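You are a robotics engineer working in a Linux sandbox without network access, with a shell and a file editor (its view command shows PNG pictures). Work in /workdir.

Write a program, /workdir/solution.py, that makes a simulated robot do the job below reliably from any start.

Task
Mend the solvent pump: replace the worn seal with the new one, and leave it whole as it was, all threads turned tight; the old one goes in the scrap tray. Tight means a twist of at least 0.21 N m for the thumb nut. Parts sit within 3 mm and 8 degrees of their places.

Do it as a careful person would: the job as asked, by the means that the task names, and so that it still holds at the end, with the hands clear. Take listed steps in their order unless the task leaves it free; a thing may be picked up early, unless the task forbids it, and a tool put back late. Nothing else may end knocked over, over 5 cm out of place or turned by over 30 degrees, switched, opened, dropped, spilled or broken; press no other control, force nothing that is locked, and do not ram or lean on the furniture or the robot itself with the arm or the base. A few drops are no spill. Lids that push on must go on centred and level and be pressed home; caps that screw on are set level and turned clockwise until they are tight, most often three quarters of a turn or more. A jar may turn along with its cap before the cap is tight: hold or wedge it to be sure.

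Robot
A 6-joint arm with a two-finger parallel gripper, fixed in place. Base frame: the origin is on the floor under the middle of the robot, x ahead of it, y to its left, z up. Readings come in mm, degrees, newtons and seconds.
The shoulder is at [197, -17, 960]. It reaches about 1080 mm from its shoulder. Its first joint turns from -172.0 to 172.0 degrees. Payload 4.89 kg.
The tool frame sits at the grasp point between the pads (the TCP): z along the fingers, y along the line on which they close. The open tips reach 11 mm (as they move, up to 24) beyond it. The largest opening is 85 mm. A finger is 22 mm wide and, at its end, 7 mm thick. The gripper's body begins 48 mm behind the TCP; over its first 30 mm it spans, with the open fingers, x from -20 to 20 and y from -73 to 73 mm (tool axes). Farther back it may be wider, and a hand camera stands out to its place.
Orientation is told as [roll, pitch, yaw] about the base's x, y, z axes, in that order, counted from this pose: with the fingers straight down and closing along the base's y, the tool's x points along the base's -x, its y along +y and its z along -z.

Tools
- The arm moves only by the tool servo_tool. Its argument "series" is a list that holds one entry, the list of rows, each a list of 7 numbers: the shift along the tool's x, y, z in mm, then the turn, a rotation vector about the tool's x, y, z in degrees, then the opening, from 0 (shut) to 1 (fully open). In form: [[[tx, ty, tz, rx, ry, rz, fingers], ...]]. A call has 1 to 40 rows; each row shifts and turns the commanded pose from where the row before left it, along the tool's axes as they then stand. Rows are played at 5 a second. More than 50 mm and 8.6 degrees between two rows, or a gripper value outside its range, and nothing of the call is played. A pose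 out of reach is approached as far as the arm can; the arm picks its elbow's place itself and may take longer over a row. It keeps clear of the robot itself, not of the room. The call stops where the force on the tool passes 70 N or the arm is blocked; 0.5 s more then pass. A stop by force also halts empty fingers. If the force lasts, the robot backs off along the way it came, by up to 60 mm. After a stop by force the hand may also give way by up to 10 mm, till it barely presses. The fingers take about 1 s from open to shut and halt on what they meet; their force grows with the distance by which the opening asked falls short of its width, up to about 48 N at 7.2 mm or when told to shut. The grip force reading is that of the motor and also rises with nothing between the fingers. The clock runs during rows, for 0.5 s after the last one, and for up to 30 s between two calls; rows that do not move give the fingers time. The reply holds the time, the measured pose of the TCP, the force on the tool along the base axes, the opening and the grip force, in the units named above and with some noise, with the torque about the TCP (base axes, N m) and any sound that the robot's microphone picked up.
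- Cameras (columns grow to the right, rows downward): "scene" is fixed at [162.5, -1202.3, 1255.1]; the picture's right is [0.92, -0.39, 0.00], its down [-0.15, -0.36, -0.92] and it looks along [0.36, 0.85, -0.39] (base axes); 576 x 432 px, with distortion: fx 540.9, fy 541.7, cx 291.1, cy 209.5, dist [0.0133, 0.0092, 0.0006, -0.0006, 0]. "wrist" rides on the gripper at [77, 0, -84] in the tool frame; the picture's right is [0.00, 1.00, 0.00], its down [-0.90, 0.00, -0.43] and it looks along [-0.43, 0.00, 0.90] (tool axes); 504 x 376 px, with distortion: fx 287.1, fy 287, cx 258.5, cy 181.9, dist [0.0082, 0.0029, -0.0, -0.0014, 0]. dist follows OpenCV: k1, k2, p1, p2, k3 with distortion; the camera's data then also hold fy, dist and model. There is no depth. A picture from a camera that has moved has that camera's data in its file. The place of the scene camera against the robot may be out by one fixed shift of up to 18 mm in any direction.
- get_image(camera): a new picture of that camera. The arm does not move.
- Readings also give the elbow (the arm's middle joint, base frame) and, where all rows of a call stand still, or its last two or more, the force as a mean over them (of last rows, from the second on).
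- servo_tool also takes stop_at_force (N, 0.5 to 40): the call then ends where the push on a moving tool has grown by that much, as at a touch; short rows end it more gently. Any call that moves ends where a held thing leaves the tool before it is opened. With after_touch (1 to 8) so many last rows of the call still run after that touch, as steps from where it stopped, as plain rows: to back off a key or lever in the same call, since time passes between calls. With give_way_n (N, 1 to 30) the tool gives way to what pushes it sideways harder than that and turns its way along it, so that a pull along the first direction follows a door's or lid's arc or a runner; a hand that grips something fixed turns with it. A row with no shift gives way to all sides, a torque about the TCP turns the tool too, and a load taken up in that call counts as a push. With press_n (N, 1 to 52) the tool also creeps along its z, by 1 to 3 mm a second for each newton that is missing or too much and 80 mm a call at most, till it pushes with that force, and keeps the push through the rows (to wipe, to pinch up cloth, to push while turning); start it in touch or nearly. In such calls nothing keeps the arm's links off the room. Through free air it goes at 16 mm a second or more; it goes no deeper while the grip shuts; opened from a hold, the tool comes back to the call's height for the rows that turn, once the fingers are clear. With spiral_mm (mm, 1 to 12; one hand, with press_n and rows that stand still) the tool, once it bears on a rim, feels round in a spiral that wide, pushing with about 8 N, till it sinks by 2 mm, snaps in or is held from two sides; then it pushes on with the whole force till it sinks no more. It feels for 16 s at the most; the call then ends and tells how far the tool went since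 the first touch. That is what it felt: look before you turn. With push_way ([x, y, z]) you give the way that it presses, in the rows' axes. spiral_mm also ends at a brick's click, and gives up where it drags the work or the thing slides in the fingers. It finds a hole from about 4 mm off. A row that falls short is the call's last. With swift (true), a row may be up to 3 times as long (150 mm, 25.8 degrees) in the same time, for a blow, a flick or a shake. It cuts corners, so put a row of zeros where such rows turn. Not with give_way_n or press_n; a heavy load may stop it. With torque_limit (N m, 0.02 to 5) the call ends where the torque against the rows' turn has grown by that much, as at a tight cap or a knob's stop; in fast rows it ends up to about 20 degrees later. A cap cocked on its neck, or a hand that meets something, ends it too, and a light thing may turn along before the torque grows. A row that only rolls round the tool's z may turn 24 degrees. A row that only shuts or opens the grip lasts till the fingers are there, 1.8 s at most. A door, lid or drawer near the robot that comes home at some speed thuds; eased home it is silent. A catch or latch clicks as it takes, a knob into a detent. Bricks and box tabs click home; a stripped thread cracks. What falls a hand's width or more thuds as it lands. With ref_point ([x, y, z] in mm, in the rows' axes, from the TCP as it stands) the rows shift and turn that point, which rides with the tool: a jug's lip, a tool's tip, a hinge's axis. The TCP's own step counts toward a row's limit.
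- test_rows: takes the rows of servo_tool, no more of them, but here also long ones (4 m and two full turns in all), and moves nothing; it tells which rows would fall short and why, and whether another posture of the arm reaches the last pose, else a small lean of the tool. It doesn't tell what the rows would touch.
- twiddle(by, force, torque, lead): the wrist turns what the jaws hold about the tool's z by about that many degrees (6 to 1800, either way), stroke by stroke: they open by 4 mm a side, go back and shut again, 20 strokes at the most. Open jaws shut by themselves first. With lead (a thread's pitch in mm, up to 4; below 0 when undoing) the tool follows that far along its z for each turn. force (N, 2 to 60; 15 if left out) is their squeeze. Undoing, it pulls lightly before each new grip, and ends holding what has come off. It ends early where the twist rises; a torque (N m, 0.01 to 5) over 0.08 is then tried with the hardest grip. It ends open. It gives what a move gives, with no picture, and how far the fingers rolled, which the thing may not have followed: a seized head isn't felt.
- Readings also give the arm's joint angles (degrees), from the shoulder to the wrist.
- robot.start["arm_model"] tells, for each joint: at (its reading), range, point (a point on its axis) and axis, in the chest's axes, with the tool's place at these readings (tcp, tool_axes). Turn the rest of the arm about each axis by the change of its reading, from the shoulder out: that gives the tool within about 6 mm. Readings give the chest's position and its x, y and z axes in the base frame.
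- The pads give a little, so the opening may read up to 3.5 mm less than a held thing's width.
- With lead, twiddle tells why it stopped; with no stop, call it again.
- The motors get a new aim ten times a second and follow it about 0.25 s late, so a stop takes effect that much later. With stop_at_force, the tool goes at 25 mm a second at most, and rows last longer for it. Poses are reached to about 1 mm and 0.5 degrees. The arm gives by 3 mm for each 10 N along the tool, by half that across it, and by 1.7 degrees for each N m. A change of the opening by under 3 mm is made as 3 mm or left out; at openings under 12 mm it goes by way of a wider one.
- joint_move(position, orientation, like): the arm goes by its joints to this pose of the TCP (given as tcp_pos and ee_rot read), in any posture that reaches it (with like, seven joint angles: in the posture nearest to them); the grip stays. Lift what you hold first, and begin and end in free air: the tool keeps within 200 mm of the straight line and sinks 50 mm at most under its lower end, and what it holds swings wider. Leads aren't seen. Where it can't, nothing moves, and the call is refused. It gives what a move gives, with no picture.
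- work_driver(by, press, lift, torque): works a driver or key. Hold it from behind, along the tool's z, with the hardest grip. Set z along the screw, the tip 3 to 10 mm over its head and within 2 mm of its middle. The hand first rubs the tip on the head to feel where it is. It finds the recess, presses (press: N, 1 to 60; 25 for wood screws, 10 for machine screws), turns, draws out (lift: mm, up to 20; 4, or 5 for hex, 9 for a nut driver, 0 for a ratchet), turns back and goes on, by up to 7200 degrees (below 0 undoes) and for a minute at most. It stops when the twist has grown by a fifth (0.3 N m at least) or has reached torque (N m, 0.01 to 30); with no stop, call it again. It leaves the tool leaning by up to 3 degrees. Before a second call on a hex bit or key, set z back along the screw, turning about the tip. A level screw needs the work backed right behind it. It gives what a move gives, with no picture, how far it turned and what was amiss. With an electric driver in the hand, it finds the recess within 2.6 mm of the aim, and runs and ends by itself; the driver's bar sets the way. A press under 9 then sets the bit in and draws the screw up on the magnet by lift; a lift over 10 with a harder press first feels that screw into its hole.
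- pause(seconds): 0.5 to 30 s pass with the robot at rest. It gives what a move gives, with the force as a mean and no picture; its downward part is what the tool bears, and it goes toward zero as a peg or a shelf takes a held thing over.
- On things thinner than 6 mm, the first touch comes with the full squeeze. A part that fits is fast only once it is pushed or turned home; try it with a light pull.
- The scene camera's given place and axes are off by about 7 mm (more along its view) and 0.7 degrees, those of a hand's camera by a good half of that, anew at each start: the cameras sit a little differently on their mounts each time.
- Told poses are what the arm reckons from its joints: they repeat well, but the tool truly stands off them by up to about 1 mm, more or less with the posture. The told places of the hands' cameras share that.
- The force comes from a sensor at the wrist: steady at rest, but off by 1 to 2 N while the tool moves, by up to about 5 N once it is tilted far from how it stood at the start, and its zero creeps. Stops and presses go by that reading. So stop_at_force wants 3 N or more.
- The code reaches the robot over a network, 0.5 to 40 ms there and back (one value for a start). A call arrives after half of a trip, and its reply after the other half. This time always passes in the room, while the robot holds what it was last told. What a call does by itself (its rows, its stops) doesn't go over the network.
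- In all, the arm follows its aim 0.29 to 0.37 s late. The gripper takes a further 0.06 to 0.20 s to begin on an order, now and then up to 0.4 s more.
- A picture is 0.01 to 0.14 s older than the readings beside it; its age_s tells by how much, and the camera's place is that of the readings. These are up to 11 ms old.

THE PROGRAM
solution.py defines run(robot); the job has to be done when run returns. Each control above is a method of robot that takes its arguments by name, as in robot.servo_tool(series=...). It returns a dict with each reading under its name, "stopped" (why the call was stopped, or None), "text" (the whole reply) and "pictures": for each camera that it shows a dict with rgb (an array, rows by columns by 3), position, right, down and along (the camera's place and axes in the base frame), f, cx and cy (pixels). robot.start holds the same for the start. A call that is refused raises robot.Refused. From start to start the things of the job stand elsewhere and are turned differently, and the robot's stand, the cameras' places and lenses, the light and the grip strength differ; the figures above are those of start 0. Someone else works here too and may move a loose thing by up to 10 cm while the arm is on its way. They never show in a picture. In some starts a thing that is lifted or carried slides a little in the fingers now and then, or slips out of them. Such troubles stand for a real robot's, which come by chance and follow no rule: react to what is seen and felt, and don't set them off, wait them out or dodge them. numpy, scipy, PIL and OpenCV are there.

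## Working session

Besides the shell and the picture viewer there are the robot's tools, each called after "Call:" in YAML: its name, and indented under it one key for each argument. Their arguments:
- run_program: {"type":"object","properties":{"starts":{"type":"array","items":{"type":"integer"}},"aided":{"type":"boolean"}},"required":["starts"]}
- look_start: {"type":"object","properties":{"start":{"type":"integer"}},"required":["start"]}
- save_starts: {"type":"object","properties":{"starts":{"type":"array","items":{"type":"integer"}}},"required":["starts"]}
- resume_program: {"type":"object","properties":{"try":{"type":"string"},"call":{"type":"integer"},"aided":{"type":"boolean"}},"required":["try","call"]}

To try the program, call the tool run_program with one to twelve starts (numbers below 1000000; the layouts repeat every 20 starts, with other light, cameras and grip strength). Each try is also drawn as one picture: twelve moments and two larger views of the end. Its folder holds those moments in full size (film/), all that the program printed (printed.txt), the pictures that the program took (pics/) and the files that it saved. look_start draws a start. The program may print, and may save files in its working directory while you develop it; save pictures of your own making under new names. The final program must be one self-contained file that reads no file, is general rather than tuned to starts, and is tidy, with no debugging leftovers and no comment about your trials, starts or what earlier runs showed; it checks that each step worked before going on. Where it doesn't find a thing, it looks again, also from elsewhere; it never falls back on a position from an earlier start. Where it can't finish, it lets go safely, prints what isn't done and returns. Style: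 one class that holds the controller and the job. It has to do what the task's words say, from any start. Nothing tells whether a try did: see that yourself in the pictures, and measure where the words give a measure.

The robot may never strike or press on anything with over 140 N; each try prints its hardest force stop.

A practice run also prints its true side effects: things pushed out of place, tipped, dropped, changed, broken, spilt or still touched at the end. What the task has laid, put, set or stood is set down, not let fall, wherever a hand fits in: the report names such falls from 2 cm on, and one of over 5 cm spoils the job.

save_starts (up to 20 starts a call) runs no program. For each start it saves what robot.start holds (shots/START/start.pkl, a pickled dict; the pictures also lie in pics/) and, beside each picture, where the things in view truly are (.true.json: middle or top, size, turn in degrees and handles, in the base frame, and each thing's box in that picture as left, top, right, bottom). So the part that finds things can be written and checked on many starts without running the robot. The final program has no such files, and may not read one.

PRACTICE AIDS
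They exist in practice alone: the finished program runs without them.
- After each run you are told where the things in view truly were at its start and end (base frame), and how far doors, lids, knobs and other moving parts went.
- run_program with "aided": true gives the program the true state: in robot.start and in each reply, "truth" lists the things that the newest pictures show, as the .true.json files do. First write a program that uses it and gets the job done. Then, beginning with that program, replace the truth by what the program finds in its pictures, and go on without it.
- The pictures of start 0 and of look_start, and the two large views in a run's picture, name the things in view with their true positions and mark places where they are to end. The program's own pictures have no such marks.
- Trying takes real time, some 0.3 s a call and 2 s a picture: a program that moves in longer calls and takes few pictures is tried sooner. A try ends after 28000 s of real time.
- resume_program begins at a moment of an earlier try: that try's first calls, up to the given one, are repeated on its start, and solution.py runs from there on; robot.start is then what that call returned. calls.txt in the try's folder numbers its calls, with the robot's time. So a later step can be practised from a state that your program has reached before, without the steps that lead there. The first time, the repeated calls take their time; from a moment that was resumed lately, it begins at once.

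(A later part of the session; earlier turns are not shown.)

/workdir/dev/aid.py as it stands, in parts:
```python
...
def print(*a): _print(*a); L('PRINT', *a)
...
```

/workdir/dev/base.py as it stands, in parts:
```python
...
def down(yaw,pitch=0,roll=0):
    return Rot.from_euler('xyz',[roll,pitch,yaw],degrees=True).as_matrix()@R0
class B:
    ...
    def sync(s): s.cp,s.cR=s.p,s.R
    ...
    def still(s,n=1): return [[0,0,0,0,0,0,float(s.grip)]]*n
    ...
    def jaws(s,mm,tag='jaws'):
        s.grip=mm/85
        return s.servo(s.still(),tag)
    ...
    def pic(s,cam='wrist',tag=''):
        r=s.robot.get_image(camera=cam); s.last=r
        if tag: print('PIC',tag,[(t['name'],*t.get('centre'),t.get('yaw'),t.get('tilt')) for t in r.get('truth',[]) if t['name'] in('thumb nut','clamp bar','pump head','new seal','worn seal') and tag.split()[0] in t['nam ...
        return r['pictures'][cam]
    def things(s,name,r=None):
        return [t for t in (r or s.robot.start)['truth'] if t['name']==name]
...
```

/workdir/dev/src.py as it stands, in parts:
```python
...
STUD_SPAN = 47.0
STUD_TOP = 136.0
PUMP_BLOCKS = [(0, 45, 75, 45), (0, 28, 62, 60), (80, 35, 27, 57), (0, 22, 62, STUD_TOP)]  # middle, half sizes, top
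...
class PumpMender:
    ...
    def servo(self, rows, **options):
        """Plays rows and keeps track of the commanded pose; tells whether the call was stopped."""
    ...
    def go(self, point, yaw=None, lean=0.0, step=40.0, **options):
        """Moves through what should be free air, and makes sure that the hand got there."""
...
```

```bash
cd /workdir; grep -n -m1 -A32 "take_off right" runs/011_start2/log.txt | cut -c1-260; echo; grep -m3 -B3 "PRINT" runs/011_start3/log.txt | cut -c1-260 | head -5;  grep -m1 -B3 "PRINT" runs/011_start9/log.txt | cut -c1-260
```

```text
27:===== take_off right thumb nut
28-#21 servo 6  t 34.7 [555.6, -450.2, 1075.6] [0.0, -0.1, 0.3] j6 -54.1 F [-0.2, -0.3, 0.3] Tz 0.0 gap 84.8 0.0 
29-#22 PIC new_seal[447, -232, 746]y-41t0 pump_head[515, -450, 831]y-90t0 clamp_bar[515, -450, 846]y-90t0 thumb_nut[515, -403, 860]y-90t0 thumb_nut[515, -497, 860]y-90t0 scrap_tray[738, -695, 752]y-79t0
30-PARK right thumb nut [120.0, -90.0, 0.0] -90
31-#23 servo 5  t 36.5 [515.9, -497.4, 931.0] [0.0, -0.1, 0.3] j6 -59.2 F [-0.4, 0.1, 0.3] Tz 0.0 gap 40.0 0.1 
32-#24 servo 2  t 37.6 [515.8, -497.4, 902.7] [0.0, -0.1, 0.3] j6 -59.2 F [-0.5, 0.2, 0.1] Tz 0.01 gap 40.0 0.0 
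33-#25 servo 7 {'stop_at_force': 6} t 39.7 [515.8, -497.4, 874.3] [0.0, -0.1, 0.3] j6 -59.2 F [-0.7, -0.3, 1.4] Tz 0.01 gap 40.0 0.2 
34-#26 servo 1  t 40.6 [515.8, -497.4, 874.3] [0.0, -0.1, 0.3] j6 -59.2 F [-0.37, -0.43, 1.57] Tz 0.01 gap 40.0 0.1 
35-#27 servo 2  t 41.8 [515.8, -497.4, 874.3] [0.0, -0.1, 0.3] j6 -59.2 F [-0.31, -0.47, 1.59] Tz 0.01 gap 40.0 0.2 
36-#28 servo 12  t 44.9 [515.5, -497.2, 874.4] [0.1, 0.0, 134.9] j6 166.1 F [-0.29, 0.02, 0.22] Tz -0.02 gap 40.0 0.0 
37-#29 servo 1  t 46.2 [515.5, -497.4, 875.6] [0.0, 0.0, 134.9] j6 166.1 F [-1.4, 0.89, 2.41] Tz 0.02 gap 26.7 19.4 
38-#30 servo 15  t 49.9 [515.1, -497.6, 876.7] [0.0, 0.1, 106.9] j6 -165.9 F [-3.1, 1.6, 2.8] Tz -0.03 gap 26.7 18.5 
39-#31 servo 3  t 51.2 [515.1, -497.6, 876.7] [0.0, 0.1, 107.1] j6 -166.1 F [-3.39, 0.69, -1.35] Tz -0.01 gap 26.7 19.2 
40-#32 servo 8 {'stop_at_force': 20} t 52.6 [515.1, -497.4, 879.0] [-0.2, 0.0, 107.1] j6 -166.1 F [-2.7, 2.2, 2.9] Tz 0.03 gap 26.7 20.0 stopped in row 4: the force on the tool changed by as much as was asked; the commanded pose now lies on the ro
41-PRINT Setback: the hand met something on its way.
42-#33 servo 4  t 53.9 [515.1, -496.1, 892.0] [0.7, -0.6, 107.0] j6 -165.8 F [-0.4, 0.3, 0.3] Tz 0.01 gap 21.6 0.0 stopped in row 4: the force on the tool passed its limit at 70 N (the readings are from after the stop); the c
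43-PRINT Setback: the right thumb nut slipped out of the fingers.
44-#34 servo 1  t 55.2 [514.9, -496.0, 889.8] [0.7, -0.6, 107.1] j6 -165.8 F [-0.56, 0.36, 1.13] Tz 0.0 gap 32.1 0.0 
45-#35 servo 3  t 56.5 [514.7, -495.6, 930.3] [0.1, 0.1, 107.1] j6 -166.0 F [-0.1, -0.1, -0.3] Tz -0.02 gap 32.1 0.0 
46-===== take_off left thumb nut
47-#36 servo 15  t 60.3 [555.2, -449.0, 1076.0] [-0.3, 0.3, 0.2] j6 -53.8 F [-0.6, 0.2, -0.3] Tz -0.01 gap 85.3 0.0 
48-#37 PIC new_seal[447, -232, 746]y-41t0 pump_head[515, -450, 831]y-90t0 clamp_bar[515, -450, 846]y-90t0 thumb_nut[515, -403, 860]y-90t0 thumb_nut[515, -497, 860]y-119t0 scrap_tray[738, -695, 752]y-79t0
49-PARK left thumb nut [120.0, -90.0, 0.0] -90
50-#38 servo 5  t 62.1 [514.9, -402.6, 930.9] [-0.3, 0.3, 0.2] j6 -54.4 F [-0.6, 0.0, 0.0] Tz 0.01 gap 40.0 0.1 
51-#39 servo 2  t 63.2 [514.8, -402.7, 902.5] [-0.3, 0.3, 0.2] j6 -54.4 F [-0.2, 0.6, 0.2] Tz 0.02 gap 40.0 0.1 
52-#40 servo 7 {'stop_at_force': 6} t 65.3 [514.6, -402.9, 874.0] [-0.3, 0.3, 0.2] j6 -54.3 F [-1.0, 0.5, 0.8] Tz 0.01 gap 40.0 0.2 
53-#41 servo 1  t 66.2 [514.6, -403.0, 874.0] [-0.3, 0.3, 0.2] j6 -54.3 F [-0.91, 0.55, 0.73] Tz 0.01 gap 40.0 0.1 
54-#42 servo 2  t 67.3 [514.6, -403.0, 874.0] [-0.3, 0.3, 0.2] j6 -54.3 F [-0.88, 0.53, 0.78] Tz 0.01 gap 40.0 0.1 
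55-#43 servo 12  t 70.5 [514.7, -402.9, 874.0] [0.3, -0.1, 139.8] j6 166.0 F [-0.29, 0.25, -0.06] Tz -0.01 gap 40.0 0.1 
56-#44 servo 1  t 71.8 [515.1, -402.9, 875.5] [0.3, 0.0, 139.8] j6 166.0 F [-0.72, 0.65, 2.96] Tz -0.01 gap 27.2 19.5 
57-#45 servo 15  t 75.5 [514.8, -403.0, 876.6] [-0.1, 0.3, 111.7] j6 -166.0 F [-0.4, 0.2, 2.9] Tz -0.03 gap 27.2 18.9 
58-#46 servo 3  t 76.8 [514.8, -403.0, 876.6] [0.0, 0.3, 111.6] j6 -165.9 F [0.01, -0.32, -2.47] Tz 0.03 gap 27.2 19.4 
59-#47 servo 8 {'stop_at_force': 20} t 78.3 [515.0, -402.6, 879.3] [0.2, 0.3, 111.6] j6 -165.7 F [-1.9, 2.0, -4.9] Tz -0.04 gap 26.7 19.3 stopped in row 5: the force on the tool changed by as much as was asked; the commanded pose now lies on the ro

#17 servo 7  t 30.2 [171.6, 838.0, 1075.1] [0.1, 0.0, 45.3] j6 28.0 F [0.9, 0.4, -0.4] Tz 0.02 gap 85.1 0.0 
#18 servo 3  t 31.1 [170.8, 838.9, 1074.9] [0.1, 0.0, 45.3] j6 28.0 F [0.2, 0.3, 0.0] Tz 0.01 gap 85.1 0.2 
#19 servo 3  t 31.9 [170.8, 839.5, 1074.8] [0.2, -0.1, 45.3] j6 28.0 F [-0.1, 0.1, -0.5] Tz 0.01 gap 85.1 0.0 
PRINT Setback: the hand fell short of its aim.
--
#19 servo 10  t 35.2 [726.0, -523.2, 1074.5] [-0.2, -0.1, 0.2] j6 -47.4 F [0.4, -0.8, -0.2] Tz 0.01 gap 84.7 0.1 
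#20 servo 2  t 36.1 [725.1, -526.5, 1074.6] [-0.4, -0.3, 0.2] j6 -47.6 F [0.8, -0.3, 0.6] Tz 0.0 gap 84.7 0.0 
#21 servo 2  t 37.1 [724.4, -530.3, 1073.6] [-0.6, -0.5, 0.2] j6 -47.8 F [0.4, -0.1, -1.2] Tz 0.0 gap 84.7 0.0 
PRINT Setback: the hand fell short of its aim.
```

```bash
cd /workdir && sed -n 9,17p runs/011_start2/log.txt | cut -c1-220; grep -h PUMP runs/011_start*/log.txt | awk 'NR%2==0'; grep -A22 "tighten right" runs/011_start7/log.txt | cut -c1-200
```

```text
#8 PIC new_seal[447, -232, 746]y-41t0 pump_head[515, -450, 831]y-90t0 clamp_bar[515, -450, 846]y-90t0 thumb_nut[515, -403, 860]y-90t0 thumb_nut[515, -497, 860]y-90t0 scrap_tray[738, -695, 752]y-79t0
#9 servo 15  t 15.9 [516.3, -452.6, 934.9] [-0.1, -0.1, 48.4] j6 -105.3 F [-0.6, 0.1, 0.1] Tz 0.01 gap 85.3 0.1 
#10 PIC new_seal[447, -232, 746]y-41t0 pump_head[515, -450, 831]y-90t0 clamp_bar[515, -450, 846]y-90t0 thumb_nut[515, -403, 860]y-90t0 thumb_nut[515, -497, 860]y-90t0 scrap_tray[738, -695, 752]y-79t0
PUMP [515.2, -450.0, 740.0] 0.17 [ 1.41 -2.86  0.36 -0.44 -0.08 -0.05]
#11 servo 8  t 18.7 [515.9, -496.4, 934.6] [0.1, -0.1, 0.2] j6 -59.2 F [-0.5, 0.3, 0.2] Tz -0.02 gap 0.0 32.3 
#12 servo 2 {'stop_at_force': 4} t 20.6 [516.1, -496.7, 912.0] [0.1, -0.1, 0.3] j6 -59.2 F [-0.5, 0.0, 0.2] Tz 0.0 gap 0.0 32.6 
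#13 servo 20 {'stop_at_force': 4} t 24.0 [516.0, -496.4, 895.9] [0.1, 0.0, 0.3] j6 -59.2 F [-0.4, 0.1, 1.2] Tz 0.0 gap 0.0 32.7 stopped in row 15: the force on the tool changed by as much as was asked; the commanded pose
#14 servo 2  t 25.1 [516.1, -496.4, 930.5] [0.1, -0.1, 0.3] j6 -59.2 F [-0.3, 0.1, -0.2] Tz -0.03 gap 0.0 32.6 
PUMP [515.2, -450.0, 735.9] 0.19 [ 1.41 -4.61  4.02 -0.44 -0.07 -0.07]
PUMP [514.6, -399.7, 736.0] -0.08 [-1.28 -2.27 -7.26 -0.19  0.09  0.07]
PUMP [515.0, -349.2, 735.8] -0.11 [ 2.02 -8.12  7.64 -0.21 -0.44  0.06]
PUMP [564.9, -300.1, 735.6] -0.19 [ 2.33  2.33  2.34 -0.2  -0.06 -0.05]
PUMP [415.6, -299.6, 736.0] -0.19 [-2.37 -1.89  4.8  -0.03 -0.33 -0.1 ]
PUMP [515.2, -450.0, 735.9] 0.19 [ 1.41 -4.61  4.02 -0.44 -0.07 -0.07]
PUMP [187.5, 683.0, 736.0] 45.28 [3.2  0.43 6.95 0.43 0.28 0.12]
PUMP [615.6, -250.7, 736.2] -0.44 [ 0.59 -4.57  4.96  0.13  0.23  0.05]
PUMP [465.0, -350.0, 735.3] 0.28 [ 4.81 -1.28  0.04  0.21  0.65  0.01]
PUMP [515.4, -300.3, 736.2] -0.11 [-1.76 -0.94  8.71 -0.21  0.07  0.02]
PUMP [615.9, -300.4, 736.7] -0.02 [ 2.02 -1.67  0.72 -0.2  -0.04 -0.11]
PUMP [564.8, -350.4, 736.2] -0.18 [-1.68  0.96 -2.29 -0.34 -0.19 -0.05]
PUMP [614.6, -400.2, 736.0] 0.17 [ 1.72  1.19 -0.58 -0.02 -0.02 -0.03]
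===== tighten right thumb nut
#334 servo 9  t 653.1 [616.0, -347.2, 931.5] [0.1, 0.1, 16.0] j6 -59.8 F [0.7, 0.0, 0.0] Tz 0.0 gap 40.5 0.0 
#335 servo 2  t 654.2 [616.0, -347.3, 896.6] [0.1, 0.1, 16.0] j6 -59.7 F [0.2, -0.2, 0.3] Tz 0.01 gap 40.5 0.1 
#336 servo 6 {'stop_at_force': 6} t 656.0 [616.3, -347.2, 875.4] [0.1, 0.1, 16.0] j6 -59.7 F [0.4, -0.3, 0.4] Tz 0.01 gap 40.5 0.0 
#337 pause  {'seconds': 0.5} t 657.1 [616.4, -347.3, 875.6] [0.1, 0.1, 16.0] j6 -59.7 F [0.58, -0.28, 0.36] Tz 0.01 gap 40.5 0.1 
#338 pause  {'seconds': 0.5} t 658.1 [616.4, -347.3, 875.6] [0.1, 0.1, 16.0] j6 -59.7 F [0.57, -0.29, 0.37] Tz 0.01 gap 40.5 0.1 
#339 servo 1  t 659.7 [616.1, -347.3, 876.5] [0.0, 0.0, 16.0] j6 -59.8 F [0.35, 0.1, 2.01] Tz 0.02 gap 27.3 39.8 
#340 servo 2  t 660.8 [616.1, -347.3, 876.4] [-0.1, 0.0, 13.6] j6 -57.4 F [0.3, 0.1, 3.5] Tz 0.35 gap 27.3 38.9 
#341 servo 2  t 661.8 [616.1, -347.3, 876.4] [-0.1, 0.0, 10.9] j6 -54.7 F [0.8, -0.9, 2.7] Tz 0.43 gap 27.3 38.9 
#342 pause  {'seconds': 0.5} t 662.8 [616.1, -347.3, 876.4] [-0.1, 0.0, 10.7] j6 -54.5 F [0.63, -0.39, 3.45] Tz 0.41 gap 27.3 38.1 
#343 pause  {'seconds': 0.5} t 663.9 [616.1, -347.3, 876.4] [-0.1, -0.1, 10.6] j6 -54.4 F [0.67, -0.42, 3.43] Tz 0.26 gap 27.3 38.6 
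#344 servo 1  t 666.0 [616.1, -347.4, 876.4] [0.0, 0.0, 10.7] j6 -54.5 F [0.67, -0.28, 0.4] Tz 0.01 gap 40.0 0.1 
#345 servo 3  t 667.2 [616.2, -347.3, 931.7] [0.0, 0.0, 10.2] j6 -53.9 F [0.7, -0.4, -0.8] Tz -0.02 gap 40.0 0.0 
===== tighten left thumb nut
#346 servo 4  t 668.7 [616.2, -253.4, 932.0] [0.1, 0.0, 22.7] j6 -59.9 F [0.6, -0.5, -0.3] Tz 0.0 gap 40.0 0.0 
#347 servo 2  t 669.7 [616.0, -253.2, 896.3] [0.0, 0.0, 22.7] j6 -59.8 F [0.5, -0.3, 0.2] Tz 0.01 gap 40.0 0.0 
#348 servo 6 {'stop_at_force': 6} t 671.6 [615.9, -253.5, 875.6] [0.0, 0.0, 22.7] j6 -59.8 F [0.8, -0.3, 0.1] Tz 0.01 gap 40.0 0.0 
#349 pause  {'seconds': 0.5} t 672.6 [615.9, -253.5, 875.7] [0.0, 0.0, 22.7] j6 -59.8 F [0.73, -0.31, 0.3] Tz 0.01 gap 40.0 0.1 
#350 pause  {'seconds': 0.5} t 673.6 [615.9, -253.5, 875.7] [0.0, 0.0, 22.7] j6 -59.8 F [0.76, -0.31, 0.27] Tz 0.01 gap 40.0 0.1 
#351 servo 1  t 675.1 [616.1, -253.2, 876.6] [-0.1, 0.0, 22.6] j6 -59.8 F [0.35, 0.5, 1.39] Tz 0.0 gap 27.5 39.5 
#352 servo 2  t 676.1 [616.1, -253.3, 876.6] [-0.1, 0.0, 19.9] j6 -57.1 F [0.8, -0.5, 2.4] Tz 0.07 gap 27.5 38.7 
#353 servo 2  t 677.2 [616.2, -253.3, 876.6] [0.0, 0.0, 17.1] j6 -54.2 F [0.4, -0.3, 3.2] Tz 0.13 gap 27.5 39.7 
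#354 servo 2  t 678.3 [616.2, -253.4, 876.6] [0.0, 0.0, 14.2] j6 -51.3 F [0.8, -0.5, 2.6] Tz 0.15 gap 27.5 38.7 
```

```bash
cd /workdir && sed -n '/take_off right/,/take_off left/p' runs/011_start7/log.txt | cut -c1-170 | tail -n +8 | head -50
```

```text
#26 servo 1  t 41.1 [615.9, -348.1, 875.6] [0.0, 0.2, -0.2] j6 -43.6 F [0.34, -0.42, 0.56] Tz 0.01 gap 40.5 0.1 
#27 servo 2  t 42.2 [615.9, -348.1, 875.5] [0.0, 0.2, -0.2] j6 -43.6 F [0.2, -0.3, 0.5] Tz 0.01 gap 40.5 0.1 
#28 servo 11  t 45.0 [615.9, -347.9, 875.5] [-0.1, -0.3, 150.1] j6 166.0 F [0.02, -0.55, 0.32] Tz 0.0 gap 40.5 0.1 
#29 servo 1  t 46.9 [616.1, -347.8, 876.5] [0.0, -0.3, 150.2] j6 166.0 F [0.01, -0.2, 2.2] Tz 0.02 gap 28.1 18.9 
#30 servo 15  t 50.6 [615.7, -348.0, 877.2] [0.3, -0.2, 122.1] j6 -165.9 F [0.2, -0.8, 0.1] Tz -0.02 gap 28.1 19.1 
#31 servo 3  t 51.9 [615.7, -347.9, 877.2] [0.3, -0.1, 122.2] j6 -165.9 F [0.64, -0.89, -4.99] Tz 0.03 gap 28.1 18.6 
#32 servo 1  t 52.7 [615.7, -347.9, 877.2] [0.3, -0.1, 122.2] j6 -165.9 F [-0.3, 0.0, -0.9] Tz 0.01 gap 28.1 19.6 
#33 servo 1  t 54.0 [615.7, -347.9, 877.2] [0.3, -0.1, 122.2] j6 -165.9 F [0.03, -0.27, -0.3] Tz 0.0 gap 40.0 0.1 
#34 servo 2  t 55.0 [615.8, -348.0, 876.2] [0.3, -0.1, 122.2] j6 -165.9 F [0.0, -0.4, 0.1] Tz 0.01 gap 40.0 0.1 
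#35 servo 17  t 59.1 [615.5, -348.0, 875.9] [-0.1, -0.1, 150.3] j6 165.8 F [-0.09, -0.54, -0.24] Tz 0.01 gap 40.0 0.1 
#36 servo 1  t 60.5 [615.8, -347.7, 876.4] [-0.1, -0.1, 150.3] j6 165.9 F [0.53, 0.38, 0.94] Tz 0.01 gap 28.1 19.6 
#37 servo 15  t 64.3 [615.7, -347.7, 877.5] [0.4, -0.1, 122.2] j6 -165.9 F [-0.1, -0.5, -0.3] Tz -0.04 gap 28.1 19.3 
#38 servo 3  t 65.6 [615.7, -347.7, 877.5] [0.4, -0.1, 122.2] j6 -165.9 F [0.28, -0.88, -5.32] Tz 0.0 gap 28.1 18.7 
#39 servo 1  t 66.4 [615.7, -347.7, 877.5] [0.3, -0.1, 122.2] j6 -165.9 F [-0.9, -0.1, -1.2] Tz 0.01 gap 28.1 18.7 
#40 servo 1  t 67.7 [615.6, -347.7, 877.5] [0.4, -0.1, 122.2] j6 -165.9 F [-0.22, -0.42, -0.22] Tz 0.0 gap 40.0 0.0 
#41 servo 2  t 68.7 [615.6, -347.7, 877.5] [0.4, -0.1, 122.2] j6 -165.9 F [-0.2, -0.5, -0.2] Tz 0.0 gap 40.0 0.0 
#42 servo 17  t 72.8 [615.4, -347.7, 877.2] [-0.1, -0.2, 150.1] j6 166.0 F [0.2, -0.29, 0.12] Tz 0.0 gap 40.0 0.1 
#43 servo 1  t 74.3 [615.6, -347.6, 877.3] [-0.1, -0.2, 150.1] j6 166.0 F [0.43, 0.31, 0.12] Tz 0.0 gap 27.5 19.7 
#44 servo 15  t 77.9 [615.7, -347.6, 878.2] [0.3, 0.0, 122.3] j6 -166.0 F [0.3, -0.5, -2.8] Tz -0.03 gap 27.5 18.4 
#45 servo 3  t 79.2 [615.7, -347.6, 878.2] [0.3, -0.1, 122.3] j6 -166.0 F [0.46, -0.88, -8.09] Tz 0.0 gap 27.5 19.0 
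#46 servo 1  t 80.0 [615.7, -347.6, 878.2] [0.3, 0.0, 122.3] j6 -166.0 F [-0.5, 0.0, -4.0] Tz -0.01 gap 27.5 19.0 
#47 servo 1  t 81.7 [615.7, -347.6, 878.2] [0.3, 0.0, 122.2] j6 -166.0 F [0.09, -0.44, -0.18] Tz -0.01 gap 40.0 0.0 
#48 servo 2  t 82.8 [615.7, -347.6, 878.2] [0.3, 0.0, 122.3] j6 -166.0 F [0.3, -0.7, 0.1] Tz 0.0 gap 40.0 0.0 
#49 servo 17  t 86.8 [615.9, -348.1, 878.5] [-0.1, -0.2, 150.1] j6 166.0 F [0.21, -0.55, 0.01] Tz 0.02 gap 40.0 0.0 
#50 servo 1  t 88.1 [616.1, -347.8, 878.6] [-0.1, -0.2, 150.1] j6 166.0 F [0.61, 0.23, 0.12] Tz 0.01 gap 27.5 19.0 
#51 servo 15  t 91.8 [615.8, -347.7, 879.4] [0.3, 0.0, 122.2] j6 -165.9 F [0.1, -0.1, 0.0] Tz -0.04 gap 27.5 18.9 
#52 servo 3  t 93.0 [615.8, -347.7, 879.4] [0.3, 0.0, 122.2] j6 -165.9 F [0.58, -1.04, -7.41] Tz 0.01 gap 27.5 19.2 
#53 servo 1  t 93.9 [615.8, -347.7, 879.4] [0.3, 0.1, 122.2] j6 -165.9 F [-0.5, 0.1, -3.5] Tz 0.01 gap 27.5 18.9 
#54 servo 1  t 94.9 [615.8, -347.7, 879.5] [0.3, 0.1, 122.2] j6 -165.9 F [-0.25, -0.34, -0.61] Tz -0.01 gap 39.7 0.0 
#55 servo 2  t 96.0 [615.8, -347.7, 879.4] [0.3, 0.1, 122.2] j6 -165.9 F [-0.1, -0.5, -0.1] Tz 0.0 gap 39.7 0.1 
#56 servo 17  t 100.0 [615.9, -347.9, 879.8] [-0.2, 0.0, 150.1] j6 166.0 F [0.07, -0.68, 0.17] Tz 0.01 gap 39.7 0.0 
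#57 servo 1  t 101.5 [615.5, -347.2, 878.9] [0.2, -0.3, 150.1] j6 166.1 F [-0.04, -0.91, 0.24] Tz 0.01 gap 27.5 18.9 
#58 servo 15  t 106.1 [615.3, -347.4, 879.8] [0.3, 0.0, 122.0] j6 -165.7 F [-1.8, 1.6, -2.2] Tz -0.01 gap 27.5 18.4 
#59 servo 3  t 107.3 [615.3, -347.4, 879.8] [0.3, -0.1, 122.0] j6 -165.7 F [-1.29, 1.46, -6.71] Tz -0.03 gap 27.5 18.9 
#60 servo 1  t 108.2 [615.3, -347.4, 879.8] [0.3, 0.0, 121.9] j6 -165.7 F [-0.5, -0.3, -3.5] Tz -0.03 gap 27.5 18.6 
#61 servo 1  t 110.3 [615.8, -348.0, 880.6] [0.3, 0.0, 121.9] j6 -165.7 F [-0.03, -0.44, -0.93] Tz -0.01 gap 40.5 0.0 
#62 servo 2  t 111.4 [615.7, -348.0, 880.5] [-0.2, 0.0, 121.9] j6 -165.9 F [0.1, -0.4, 0.1] Tz -0.01 gap 40.5 0.1 
#63 servo 17  t 115.4 [615.4, -347.7, 879.9] [-0.1, 0.2, 150.3] j6 165.8 F [0.35, -0.47, 0.13] Tz 0.0 gap 40.5 0.2 
#64 servo 1  t 116.7 [615.5, -347.5, 880.0] [-0.2, 0.2, 150.3] j6 165.8 F [0.41, -0.09, 0.37] Tz 0.0 gap 27.5 18.9 
#65 servo 15  t 120.4 [615.5, -347.6, 881.1] [-0.1, -0.1, 122.2] j6 -166.1 F [-0.1, -0.3, -2.1] Tz -0.02 gap 27.3 18.7 
#66 servo 3  t 121.6 [615.5, -347.6, 881.1] [-0.1, -0.2, 122.2] j6 -166.1 F [0.19, -0.97, -8.0] Tz 0.0 gap 27.3 18.3 
#67 servo 1  t 122.5 [615.5, -347.6, 881.1] [-0.1, -0.1, 122.1] j6 -166.0 F [-1.0, 0.1, -4.0] Tz -0.02 gap 27.3 18.8 
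#68 servo 1  t 124.2 [615.5, -347.6, 881.1] [-0.1, -0.1, 122.1] j6 -166.0 F [-0.17, -0.45, -0.24] Tz 0.01 gap 40.5 0.0 
#69 servo 2  t 125.2 [615.5, -347.7, 881.1] [-0.1, -0.1, 122.1] j6 -166.0 F [0.0, -0.5, 0.1] Tz 0.01 gap 40.5 0.1 
#70 servo 17  t 129.3 [615.8, -347.8, 881.1] [-0.2, 0.2, 150.4] j6 165.7 F [0.33, -0.64, -0.13] Tz 0.02 gap 40.5 0.1 
#71 servo 1  t 131.2 [615.8, -347.7, 881.1] [-0.2, 0.2, 150.3] j6 165.8 F [0.32, -0.53, 0.14] Tz 0.01 gap 27.3 19.4 
#72 servo 15  t 134.9 [615.8, -348.0, 882.4] [0.0, -0.2, 122.1] j6 -166.0 F [0.1, -0.5, -0.5] Tz 0.0 gap 27.3 18.9 
#73 servo 3  t 136.2 [615.6, -347.9, 884.9] [0.0, -0.3, 122.2] j6 -166.0 F [0.12, -0.3, -0.76] Tz 0.0 gap 27.3 18.9 
#74 servo 7 {'stop_at_force': 20} t 138.2 [615.5, -347.7, 905.9] [0.0, -0.2, 122.2] j6 -166.1 F [0.3, -0.4, -0.9] Tz 0.0 gap 27.3 18.9 
#75 servo 3  t 139.5 [615.3, -347.6, 932.1] [0.0, -0.3, 122.2] j6 -166.1 F [0.4, -0.6, -1.0] Tz 0.0 gap 27.3 18.6 
```

```bash
cd /workdir && for s in 6 7 11; do echo "start $s"; sed -n '/tighten right/,$p' runs/011_start$s/log.txt | python3 -c "
import sys,re
for l in sys.stdin:
    if l.startswith('=='): print('\n',l.strip(),end=': ')
    m=re.search(r'#\d+ (\w+) .*j6 (\S+).*Tz (\S+) gap (\S+) (\S+)',l)
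    if m and float(m[4])<35: print(m[1][0],m[2],m[3],end=' | ')
print()"; done; sed -n '/put_on right/,/put_on left/p' runs/011_start7/log.txt | cut -c1-210 | awk 'NR<26 || NR>50'
```

```text
start 6

 ===== tighten right thumb nut: s -60.6 0.02 | s -57.7 0.09 | s -54.9 0.14 | s -51.8 0.15 | s -49.0 0.23 | s -45.9 0.28 | s -43.0 0.24 | s -39.9 0.15 | s -36.8 0.1 | s -33.9 0.3 | s -31.4 0.45 | p -31.3 0.45 | p -31.2 0.29 | 
 ===== tighten left thumb nut: s -59.7 0.02 | s -56.8 0.08 | s -53.6 0.08 | s -50.9 0.16 | s -47.9 0.13 | s -45.1 0.14 | s -42.3 0.29 | s -39.0 0.21 | s -36.0 0.13 | s -32.7 0.05 | s -30.0 0.15 | s -27.3 0.34 | s -24.2 0.36 | s -21.4 0.51 | p -21.2 0.35 | p -21.1 0.45 | 
 ===== rise: 
start 7

 ===== tighten right thumb nut: s -59.8 0.02 | s -57.4 0.35 | s -54.7 0.43 | p -54.5 0.41 | p -54.4 0.26 | 
 ===== tighten left thumb nut: s -59.8 0.0 | s -57.1 0.07 | s -54.2 0.13 | s -51.3 0.15 | s -48.2 0.13 | s -45.3 0.12 | s -42.4 0.26 | s -39.6 0.37 | p -39.4 0.34 | p -39.3 0.15 | s -36.7 0.44 | p -36.5 0.39 | p -36.4 0.19 | s -33.7 0.49 | p -33.5 0.21 | p -33.4 0.19 | s -30.6 0.43 | p -30.4 0.51 | p -30.3 0.44 | 
 ===== rise: 
start 11

 ===== tighten right thumb nut: s -59.9 -0.02 | s -57.6 0.12 | s -54.4 0.08 | s -51.5 0.21 | s -48.1 0.14 | s -45.0 0.1 | s -42.3 0.22 | s -39.7 0.43 | p -39.5 0.42 | p -39.4 0.23 | s -36.9 0.53 | p -36.7 0.4 | p -36.6 0.41 | 
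 ===== tighten left thumb nut: s -59.8 0.03 | s -56.9 0.07 | s -54.4 0.13 | s -51.2 0.22 | s -48.3 0.19 | s -45.5 0.2 | s -42.2 0.17 | s -39.4 0.26 | s -36.8 0.44 | p -36.6 0.26 | p -36.5 0.31 | s -33.7 0.4 | p -33.5 0.29 | p -33.4 0.19 | s -30.8 0.45 | p -30.6 0.27 | p -30.6 0.44 | 
 ===== rise: 
===== put_on right thumb nut
#230 servo 13  t 438.2 [726.5, -189.5, 931.4] [-0.2, 0.0, 0.2] j6 -27.2 F [0.0, -1.2, 0.0] Tz 0.0 gap 85.3 0.1 
#231 PIC new_seal[615, -300, 806]y30t0 pump_head[615, -299, 831]y-90t0 clamp_bar[615, -299, 846]y-90t0 thumb_nut[656, -151, 747]y-147t0 thumb_nut[726, -190, 747]y-45t0 scrap_tray[767, -477, 752]y-103t0
SIGHT right thumb nut reach 130 True [727.1, -189.7, 736.7] -0.0 err [1.1, 0.3]
GRASP right thumb nut [-0.0, 26.0]
#232 servo 2  t 439.5 [727.4, -189.7, 931.5] [-0.2, 0.0, 0.1] j6 -27.1 F [0.1, -0.8, 0.3] Tz 0.02 gap 40.0 0.1 
#233 servo 4  t 441.0 [727.8, -189.9, 812.4] [-0.2, 0.0, 0.1] j6 -27.1 F [0.0, -0.7, 0.4] Tz 0.01 gap 40.0 0.1 
#234 PIC new_seal[615, -300, 806]y30t0 pump_head[615, -299, 831]y-90t0 clamp_bar[615, -299, 846]y-90t0 thumb_nut[656, -151, 747]y-147t0 thumb_nut[726, -190, 747]y-45t0 scrap_tray[767, -477, 752]y-103t0
SIGHT right thumb nut reach 10 True [727.1, -190.0, 736.7] -0.0 err [1.1, 0.0]
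#235 servo 2  t 442.1 [726.9, -190.2, 789.3] [-0.2, 0.0, 0.1] j6 -27.1 F [0.3, -0.9, 0.7] Tz 0.01 gap 40.0 0.2 
#236 servo 7 {'stop_at_force': 6} t 444.2 [727.3, -190.1, 763.2] [-0.1, -0.1, 0.1] j6 -27.2 F [-0.3, -1.1, 2.3] Tz 0.01 gap 40.0 0.3 
#237 servo 1  t 445.7 [727.3, -190.1, 764.5] [-0.1, -0.1, 0.2] j6 -27.2 F [-0.53, -0.47, 4.57] Tz -0.01 gap 26.7 16.5 
#238 servo 10  t 448.3 [726.5, -189.9, 931.6] [-0.2, -0.3, 0.2] j6 -27.2 F [0.1, -0.5, -0.8] Tz 0.0 gap 26.7 19.3 
#239 servo 9  t 450.8 [615.8, -348.1, 931.6] [-0.2, 0.1, 0.2] j6 -43.9 F [0.4, -0.3, -0.6] Tz 0.01 gap 26.7 19.2 
#240 PIC new_seal[615, -300, 806]y30t0 pump_head[615, -299, 831]y-90t0 clamp_bar[615, -299, 846]y-90t0 thumb_nut[656, -151, 747]y-147t0 thumb_nut[615, -348, 915]y-45t1 worn_seal[766, -476, 750]y0t0 scrap_tray[7
HELD right thumb nut tool [-0.0, 0.1, 27.6] gripped_at 26
#241 servo 3  t 452.1 [615.8, -347.9, 906.0] [-0.2, 0.1, 0.2] j6 -43.9 F [0.0, -0.7, 0.1] Tz 0.02 gap 26.7 18.9 
#242 servo 16 {'stop_at_force': 5} t 455.7 [615.8, -347.7, 882.6] [0.0, 0.1, 0.2] j6 -43.9 F [0.1, -0.2, 0.6] Tz 0.01 gap 26.7 19.1 stopped in row 15: the force on the tool changed by as much as was asked; the 
#243 servo 1  t 457.0 [615.8, -347.7, 882.6] [0.0, 0.1, 0.2] j6 -43.9 F [0.22, -0.46, 0.66] Tz 0.0 gap 40.5 0.0 
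#244 servo 1  t 457.8 [615.8, -347.7, 882.6] [0.0, 0.1, 0.2] j6 -43.9 F [0.21, -0.53, 0.65] Tz 0.02 gap 40.5 0.0 
#245 servo 2  t 458.9 [615.9, -347.5, 881.6] [0.0, 0.1, 0.2] j6 -43.9 F [0.4, -0.4, 0.4] Tz 0.01 gap 40.5 0.1 
#246 servo 8  t 461.1 [616.0, -347.6, 881.8] [0.2, 0.0, 121.9] j6 -165.7 F [0.32, -0.57, 0.16] Tz 0.01 gap 40.5 0.1 
#247 servo 1  t 462.8 [615.6, -348.0, 881.9] [0.1, 0.0, 121.9] j6 -165.7 F [-0.66, -1.11, 0.29] Tz 0.01 gap 27.3 18.8 
#248 servo 15 {'torque_limit': 0.15} t 466.5 [615.6, -347.5, 880.8] [0.2, 0.2, 150.0] j6 166.2 F [-0.2, -1.3, 3.2] Tz 0.04 gap 27.3 18.5 
#249 servo 1  t 467.7 [615.8, -347.8, 879.9] [0.2, 0.2, 150.0] j6 166.2 F [0.19, -0.85, 0.89] Tz 0.01 gap 40.5 0.1 
#275 servo 2  t 530.9 [616.6, -347.7, 875.1] [0.0, 0.2, 150.0] j6 166.2 F [0.7, -0.2, 1.1] Tz 0.01 gap 40.5 0.0 
#276 servo 17  t 534.9 [616.3, -347.7, 875.2] [-0.3, 0.0, 122.5] j6 -166.3 F [0.35, -0.57, 0.18] Tz 0.01 gap 40.5 0.0 
#277 servo 1  t 536.8 [615.7, -348.2, 876.4] [-0.1, 0.1, 122.4] j6 -166.3 F [-1.98, -0.99, 3.09] Tz -0.03 gap 27.3 18.9 
#278 servo 15 {'torque_limit': 0.15} t 540.2 [615.2, -347.0, 876.6] [-0.2, 0.1, -72.2] j6 28.4 F [0.5, -1.4, 0.1] Tz -0.14 gap 26.7 18.5 stopped in row 10: the torque grew by the amount asked; the commanded pos
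#279 servo 1  t 541.2 [615.1, -347.0, 876.6] [-0.1, 0.1, -71.6] j6 27.8 F [0.57, -0.84, -0.2] Tz 0.0 gap 40.5 0.0 
#280 servo 3  t 542.5 [615.3, -347.0, 931.2] [-0.2, 0.1, -71.6] j6 27.8 F [0.4, -0.3, -0.7] Tz 0.0 gap 40.5 0.1 
#281 PIC new_seal[615, -300, 806]y30t0 pump_head[615, -300, 831]y-90t0 clamp_bar[616, -300, 846]y-90t0 thumb_nut[656, -151, 747]y-147t0 thumb_nut[615, -347, 860]y-56t0 worn_seal[766, -476, 750]y0t0 scrap_tray[7
===== put_on left thumb nut
```

```bash
cd /workdir && sed -i 's/^STUD_TOP = 136.0/STUD_TOP = 132.0/' dev/src.py && cat > dev/e8.py <<'E'
def run(robot):
    b=B(robot)
    nuts=b.things('thumb nut'); k=int(round(robot.start['tcp_pos'][0]))
    def yaw(xy):
        b.pic(); return [(t['centre'],t['yaw']) for t in b.things('thumb nut',b.last)+b.things('clamp bar',b.last)]
    for i,n in enumerate(nuts):
        xy=n['centre'][:2]
        b.go([*xy,max(960,b.cp[2])],down(0),grip=40); b.go([*xy,900],hold=1); b.go([*xy,878.5],hold=2)
        print('YAW',yaw(xy))
        if i==0:
            b.jaws(0)
            for s in range(24):
                b.servo([[0,0,0,0,0,2.5,0]]+b.still(1),'cw')
                print('   T',[robot.pause(seconds=0.5)['wrist_torque'][2] for _ in range(3)] if s%2 else '', yaw(xy) if s%4==3 else '')
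            b.jaws(40); print('YAW',yaw(xy)); b.jaws(0)
            for s in range(14):
                b.servo([[0,0,0,0,0,-2.5 if s<6 else -8,0]]+b.still(1),'ccw')
            b.jaws(40); print('YAW',yaw(xy))
        else:
            b.r=robot.twiddle(by=180,torque=0.3,lead=1); b.sync(); print(b.r['text']); print('YAW',yaw(xy))
            b.r=robot.twiddle(by=180,torque=0.6,lead=1); b.sync(); print(b.r['text']); print('YAW',yaw(xy))
        b.go([*xy,960],grip=40)
E
cat dev/base.py dev/e8.py > solution.py
```

```text
(no output)
```

Call:
run_program:
  starts: [0,1]
  aided: true

```text
start 0: the program ran to its end; ended at 130 s after 100 calls; force stops 0; side effects: none; picture: runs/012_start0/film.png
truly, at the start (base frame, mm): new seal middle [492.0, -202.0, 746.0], turned -154.0 degrees; pump head middle [515.0, -400.0, 831.0], turned -90.0 degrees; clamp bar middle [515.0, -400.0, 846.0], turned -90.0 degrees; thumb nut middle [515.0, -353.0, 860.0], turned -90.0 degrees; thumb nut middle [515.0, -447.0, 860.0], turned -90.0 degrees; scrap top [624.0, -678.0, 744.0], turned -101.0 degrees
truly, at the end (base frame, mm): new seal middle [492.0, -202.0, 746.0], turned -154.0 degrees; pump head middle [515.0, -400.0, 831.0], turned -90.0 degrees; clamp bar middle [515.0, -400.0, 846.0], turned -90.0 degrees; thumb nut middle [515.0, -353.0, 860.0], turned -58.0 degrees; thumb nut middle [515.0, -447.0, 860.0], turned -125.0 degrees; scrap top [624.0, -678.0, 744.0], turned -101.0 degrees; pump leaflet middle [771.0, -374.0, 873.0], turned -95.0 degrees; scrap tray middle [624.0, -678.0, 752.0], turned -101.0 degrees

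start 1: the program ran to its end; ended at 121 s after 100 calls; force stops 0; side effects: none; picture: runs/012_start1/film.png
truly, at the start (base frame, mm): new seal middle [614.0, -218.0, 746.0], turned 68.0 degrees; pump head middle [515.0, -350.0, 831.0], turned -90.0 degrees; clamp bar middle [515.0, -350.0, 846.0], turned -90.0 degrees; thumb nut middle [515.0, -303.0, 860.0], turned -90.0 degrees; thumb nut middle [515.0, -397.0, 860.0], turned -90.0 degrees; scrap top [593.0, -647.0, 744.0], turned -94.0 degrees
truly, at the end (base frame, mm): new seal middle [614.0, -218.0, 746.0], turned 68.0 degrees; pump head middle [515.0, -350.0, 831.0], turned -90.0 degrees; clamp bar middle [515.0, -350.0, 846.0], turned -90.0 degrees; thumb nut middle [515.0, -303.0, 860.0], turned -58.0 degrees; thumb nut middle [515.0, -397.0, 860.0], turned -122.0 degrees; scrap top [593.0, -647.0, 744.0], turned -94.0 degrees; pump leaflet middle [788.0, -312.0, 873.0], turned -99.0 degrees; scrap tray middle [593.0, -647.0, 752.0], turned -94.0 degrees
```

```bash
cd /workdir && for s in 0 1; do python3 - <<E
import re
for l in open('runs/012_start$s/log.txt'):
    m=re.match(r'(c?cw) t .* rot \[.*?, .*?, (\S+)\] F (\[.*?\]) T \[.*?, .*?, (\S+)\] gap (\S+) gf (\S+)',l)
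    if m: print(m[1],m[2],'Fz',m[3].split()[-1][:-1],'T',m[4],end=' | ')
    elif l.startswith('   T'):
        if l.strip()!='T': print(l.strip())
    elif l.startswith(('YAW','twid')) or 'twist' in l or 'rolled' in l or 'sound' in l: print(l.strip()[:400])
    elif l.startswith('jaws'): print(l.strip()[-75:])
E
done
```

```text
YAW [([515.0, -353.0, 860.0], -90.0), ([515.0, -447.0, 860.0], -90.0), ([515.0, -400.0, 846.0], -90.0)]
[-0.1, 0.0, 0.0] F [-0.1, -2.1, -0.3] T [0.03, -0.01, 0.0] gap 28.1 gf 47.9
cw -2.5 Fz 0.1 T 0.07 | cw -5.0 Fz 0.0 T 0.06 | T [0.05, 0.04, 0.04]
cw -7.3 Fz -0.6 T 0.1 | cw -9.7 Fz -0.2 T 0.1 | T [0.06, 0.01, 0.04] [([515.0, -353.0, 860.0], -100.0), ([515.0, -447.0, 860.0], -90.0), ([515.0, -400.0, 846.0], -90.0)]
cw -12.2 Fz 0.5 T 0.12 | cw -14.5 Fz 1.0 T 0.23 | T [0.13, 0.02, 0.01]
cw -17.0 Fz 0.7 T 0.18 | cw -19.6 Fz 0.1 T 0.2 | T [0.14, 0.09, -0.02] [([515.0, -353.0, 860.0], -108.0), ([515.0, -447.0, 860.0], -90.0), ([515.0, -400.0, 846.0], -90.0)]
cw -22.1 Fz 0.6 T 0.14 | cw -24.8 Fz -0.1 T 0.11 | T [-0.05, 0.0, -0.08]
cw -27.6 Fz 0.1 T -0.04 | cw -29.8 Fz 1.2 T 0.08 | T [0.0, -0.03, -0.09] [([515.0, -353.0, 860.0], -108.0), ([515.0, -447.0, 860.0], -90.0), ([515.0, -400.0, 846.0], -90.0)]
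cw -32.3 Fz 0.5 T 0.21 | cw -34.5 Fz -0.7 T 0.16 | T [0.16, 0.05, -0.01]
cw -36.9 Fz 0.0 T 0.35 | cw -39.5 Fz 0.2 T 0.31 | T [0.17, 0.15, 0.14] [([515.0, -353.0, 860.0], -113.0), ([515.0, -447.0, 860.0], -90.0), ([515.0, -400.0, 846.0], -90.0)]
cw -41.8 Fz 0.0 T 0.4 | cw -44.5 Fz 0.5 T 0.38 | T [0.21, 0.07, 0.22]
cw -46.7 Fz 0.5 T 0.42 | cw -49.1 Fz 0.4 T 0.36 | T [0.3, 0.16, 0.28] [([515.0, -353.0, 860.0], -121.0), ([515.0, -447.0, 860.0], -90.0), ([515.0, -400.0, 846.0], -90.0)]
cw -51.7 Fz 0.7 T 0.52 | cw -54.3 Fz -0.4 T 0.43 | T [0.34, 0.13, 0.19]
cw -56.6 Fz -0.7 T 0.33 | cw -59.3 Fz 0.4 T 0.27 | T [0.13, 0.04, 0.17] [([515.0, -353.0, 860.0], -123.0), ([515.0, -447.0, 860.0], -90.0), ([515.0, -400.0, 846.0], -90.0)]
0.1, 0.0, -60.2] F [-0.2, 0.1, 0.4] T [-0.02, -0.02, -0.01] gap 39.8 gf 0.1
YAW [([515.0, -353.0, 860.0], -123.0), ([515.0, -447.0, 860.0], -90.0), ([515.0, -400.0, 846.0], -90.0)]
[-0.1, 0.0, -60.2] F [0.1, 0.4, 0.4] T [-0.17, 0.19, 0.07] gap 28.1 gf 48.3
ccw -57.9 Fz 0.5 T -0.06 | ccw -55.3 Fz 0.3 T -0.07 | ccw -52.5 Fz 0.0 T 0.08 | ccw -50.2 Fz -0.3 T -0.11 | ccw -48.0 Fz 0.8 T -0.2 | ccw -45.6 Fz 0.3 T -0.37 | ccw -37.5 Fz -0.3 T -0.29 | ccw -29.4 Fz 1.3 T -0.12 | ccw -21.2 Fz -0.6 T -0.07 | ccw -13.0 Fz -0.2 T -0.04 | ccw -4.9 Fz 0.0 T -0.03 | ccw 3.0 Fz 0.4 T 0.02 | ccw 10.8 Fz -0.1 T 0.0 | ccw 19.1 Fz -0.5 T 0.03 | -0.2, -0.1, 19.1] F [-0.3, -0.4, -0.4] T [0.06, -0.05, 0.0] gap 40.2 gf 0.1
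YAW [([515.0, -353.0, 860.0], -58.0), ([515.0, -447.0, 860.0], -90.0), ([515.0, -400.0, 846.0], -90.0)]
YAW [([515.0, -353.0, 860.0], -58.0), ([515.0, -447.0, 860.0], -90.0), ([515.0, -400.0, 846.0], -90.0)]
fingers rolled: 26.0
stopped: the twist at the wrist rose to the torque asked for
YAW [([515.0, -353.0, 860.0], -58.0), ([515.0, -447.0, 860.0], -116.0), ([515.0, -400.0, 846.0], -90.0)]
fingers rolled: 180.0
YAW [([515.0, -353.0, 860.0], -58.0), ([515.0, -447.0, 860.0], -125.0), ([515.0, -400.0, 846.0], -90.0)]
YAW [([515.0, -303.0, 860.0], -90.0), ([515.0, -397.0, 860.0], -90.0), ([515.0, -350.0, 846.0], -90.0)]
 [-0.1, 0.0, 0.0] F [0.3, -1.6, 0.2] T [-0.05, 0.05, 0.01] gap 28.1 gf 37.8
cw -2.5 Fz 0.6 T 0.08 | cw -5.0 Fz 0.2 T 0.1 | T [0.07, 0.06, 0.06]
cw -7.4 Fz 0.3 T 0.1 | cw -9.7 Fz 0.5 T 0.12 | T [0.1, 0.02, 0.07] [([515.0, -303.0, 860.0], -100.0), ([515.0, -397.0, 860.0], -90.0), ([515.0, -350.0, 846.0], -90.0)]
cw -12.3 Fz 0.3 T 0.15 | cw -14.6 Fz 0.1 T 0.18 | T [0.1, 0.08, 0.05]
cw -17.0 Fz 1.3 T 0.25 | cw -19.5 Fz 1.0 T 0.19 | T [0.04, 0.11, 0.08] [([515.0, -303.0, 860.0], -108.0), ([515.0, -397.0, 860.0], -90.0), ([515.0, -350.0, 846.0], -90.0)]
cw -22.1 Fz 0.3 T 0.16 | cw -24.6 Fz 0.4 T 0.17 | T [0.05, 0.02, 0.02]
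cw -27.3 Fz 0.5 T 0.13 | cw -29.8 Fz 1.1 T 0.06 | T [-0.05, -0.11, -0.09] [([515.0, -303.0, 860.0], -109.0), ([515.0, -397.0, 860.0], -90.0), ([515.0, -350.0, 846.0], -90.0)]
cw -32.3 Fz 0.0 T 0.17 | cw -34.5 Fz 1.1 T 0.25 | T [0.09, 0.03, 0.02]
cw -36.8 Fz 0.9 T 0.29 | cw -39.5 Fz 0.5 T 0.27 | T [0.11, 0.05, 0.09] [([515.0, -303.0, 860.0], -113.0), ([515.0, -397.0, 860.0], -90.0), ([515.0, -350.0, 846.0], -90.0)]
cw -41.8 Fz 0.5 T 0.43 | cw -44.3 Fz 0.5 T 0.33 | T [0.25, 0.21, 0.07]
cw -46.6 Fz 0.1 T 0.48 | cw -49.0 Fz 0.8 T 0.44 | T [0.19, 0.32, 0.13] [([515.0, -303.0, 860.0], -120.0), ([515.0, -397.0, 860.0], -90.0), ([515.0, -350.0, 846.0], -90.0)]
cw -51.7 Fz 0.7 T 0.38 | cw -54.4 Fz 0.0 T 0.3 | T [0.22, 0.22, 0.06]
cw -56.9 Fz 0.1 T 0.4 | cw -59.5 Fz 0.2 T 0.32 | T [0.25, 0.16, 0.0] [([515.0, -303.0, 860.0], -122.0), ([515.0, -397.0, 860.0], -90.0), ([515.0, -350.0, 846.0], -90.0)]
[0.1, -0.1, -59.9] F [-0.4, -0.7, 0.6] T [0.1, -0.05, 0.01] gap 39.9 gf 0.0
YAW [([515.0, -303.0, 860.0], -122.0), ([515.0, -397.0, 860.0], -90.0), ([515.0, -350.0, 846.0], -90.0)]
.1, -0.1, -59.9] F [0.0, -0.8, 0.3] T [0.22, -0.26, -0.01] gap 28.1 gf 37.7
ccw -57.7 Fz 0.6 T -0.18 | ccw -55.3 Fz 0.1 T -0.12 | ccw -52.8 Fz 0.2 T -0.09 | ccw -50.2 Fz 0.2 T 0.01 | ccw -47.8 Fz 0.3 T -0.15 | ccw -45.5 Fz 0.4 T -0.3 | ccw -37.5 Fz 0.4 T -0.27 | ccw -29.1 Fz 0.4 T -0.15 | ccw -21.4 Fz 0.3 T -0.04 | ccw -12.9 Fz 0.2 T -0.05 | ccw -4.8 Fz 0.1 T -0.05 | ccw 3.3 Fz 0.1 T -0.03 | ccw 10.9 Fz 0.4 T -0.02 | ccw 18.9 Fz 0.6 T -0.03 | t [0.3, -0.1, 18.9] F [-0.1, 0.0, 0.0] T [0.01, -0.02, 0.0] gap 40.3 gf 0.1
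YAW [([515.0, -303.0, 860.0], -58.0), ([515.0, -397.0, 860.0], -90.0), ([515.0, -350.0, 846.0], -90.0)]
YAW [([515.0, -303.0, 860.0], -58.0), ([515.0, -397.0, 860.0], -90.0), ([515.0, -350.0, 846.0], -90.0)]
fingers rolled: 31.0
stopped: the twist at the wrist rose to the torque asked for
YAW [([515.0, -303.0, 860.0], -58.0), ([515.0, -397.0, 860.0], -120.0), ([515.0, -350.0, 846.0], -90.0)]
fingers rolled: 180.0
YAW [([515.0, -303.0, 860.0], -58.0), ([515.0, -397.0, 860.0], -122.0), ([515.0, -350.0, 846.0], -90.0)]
```

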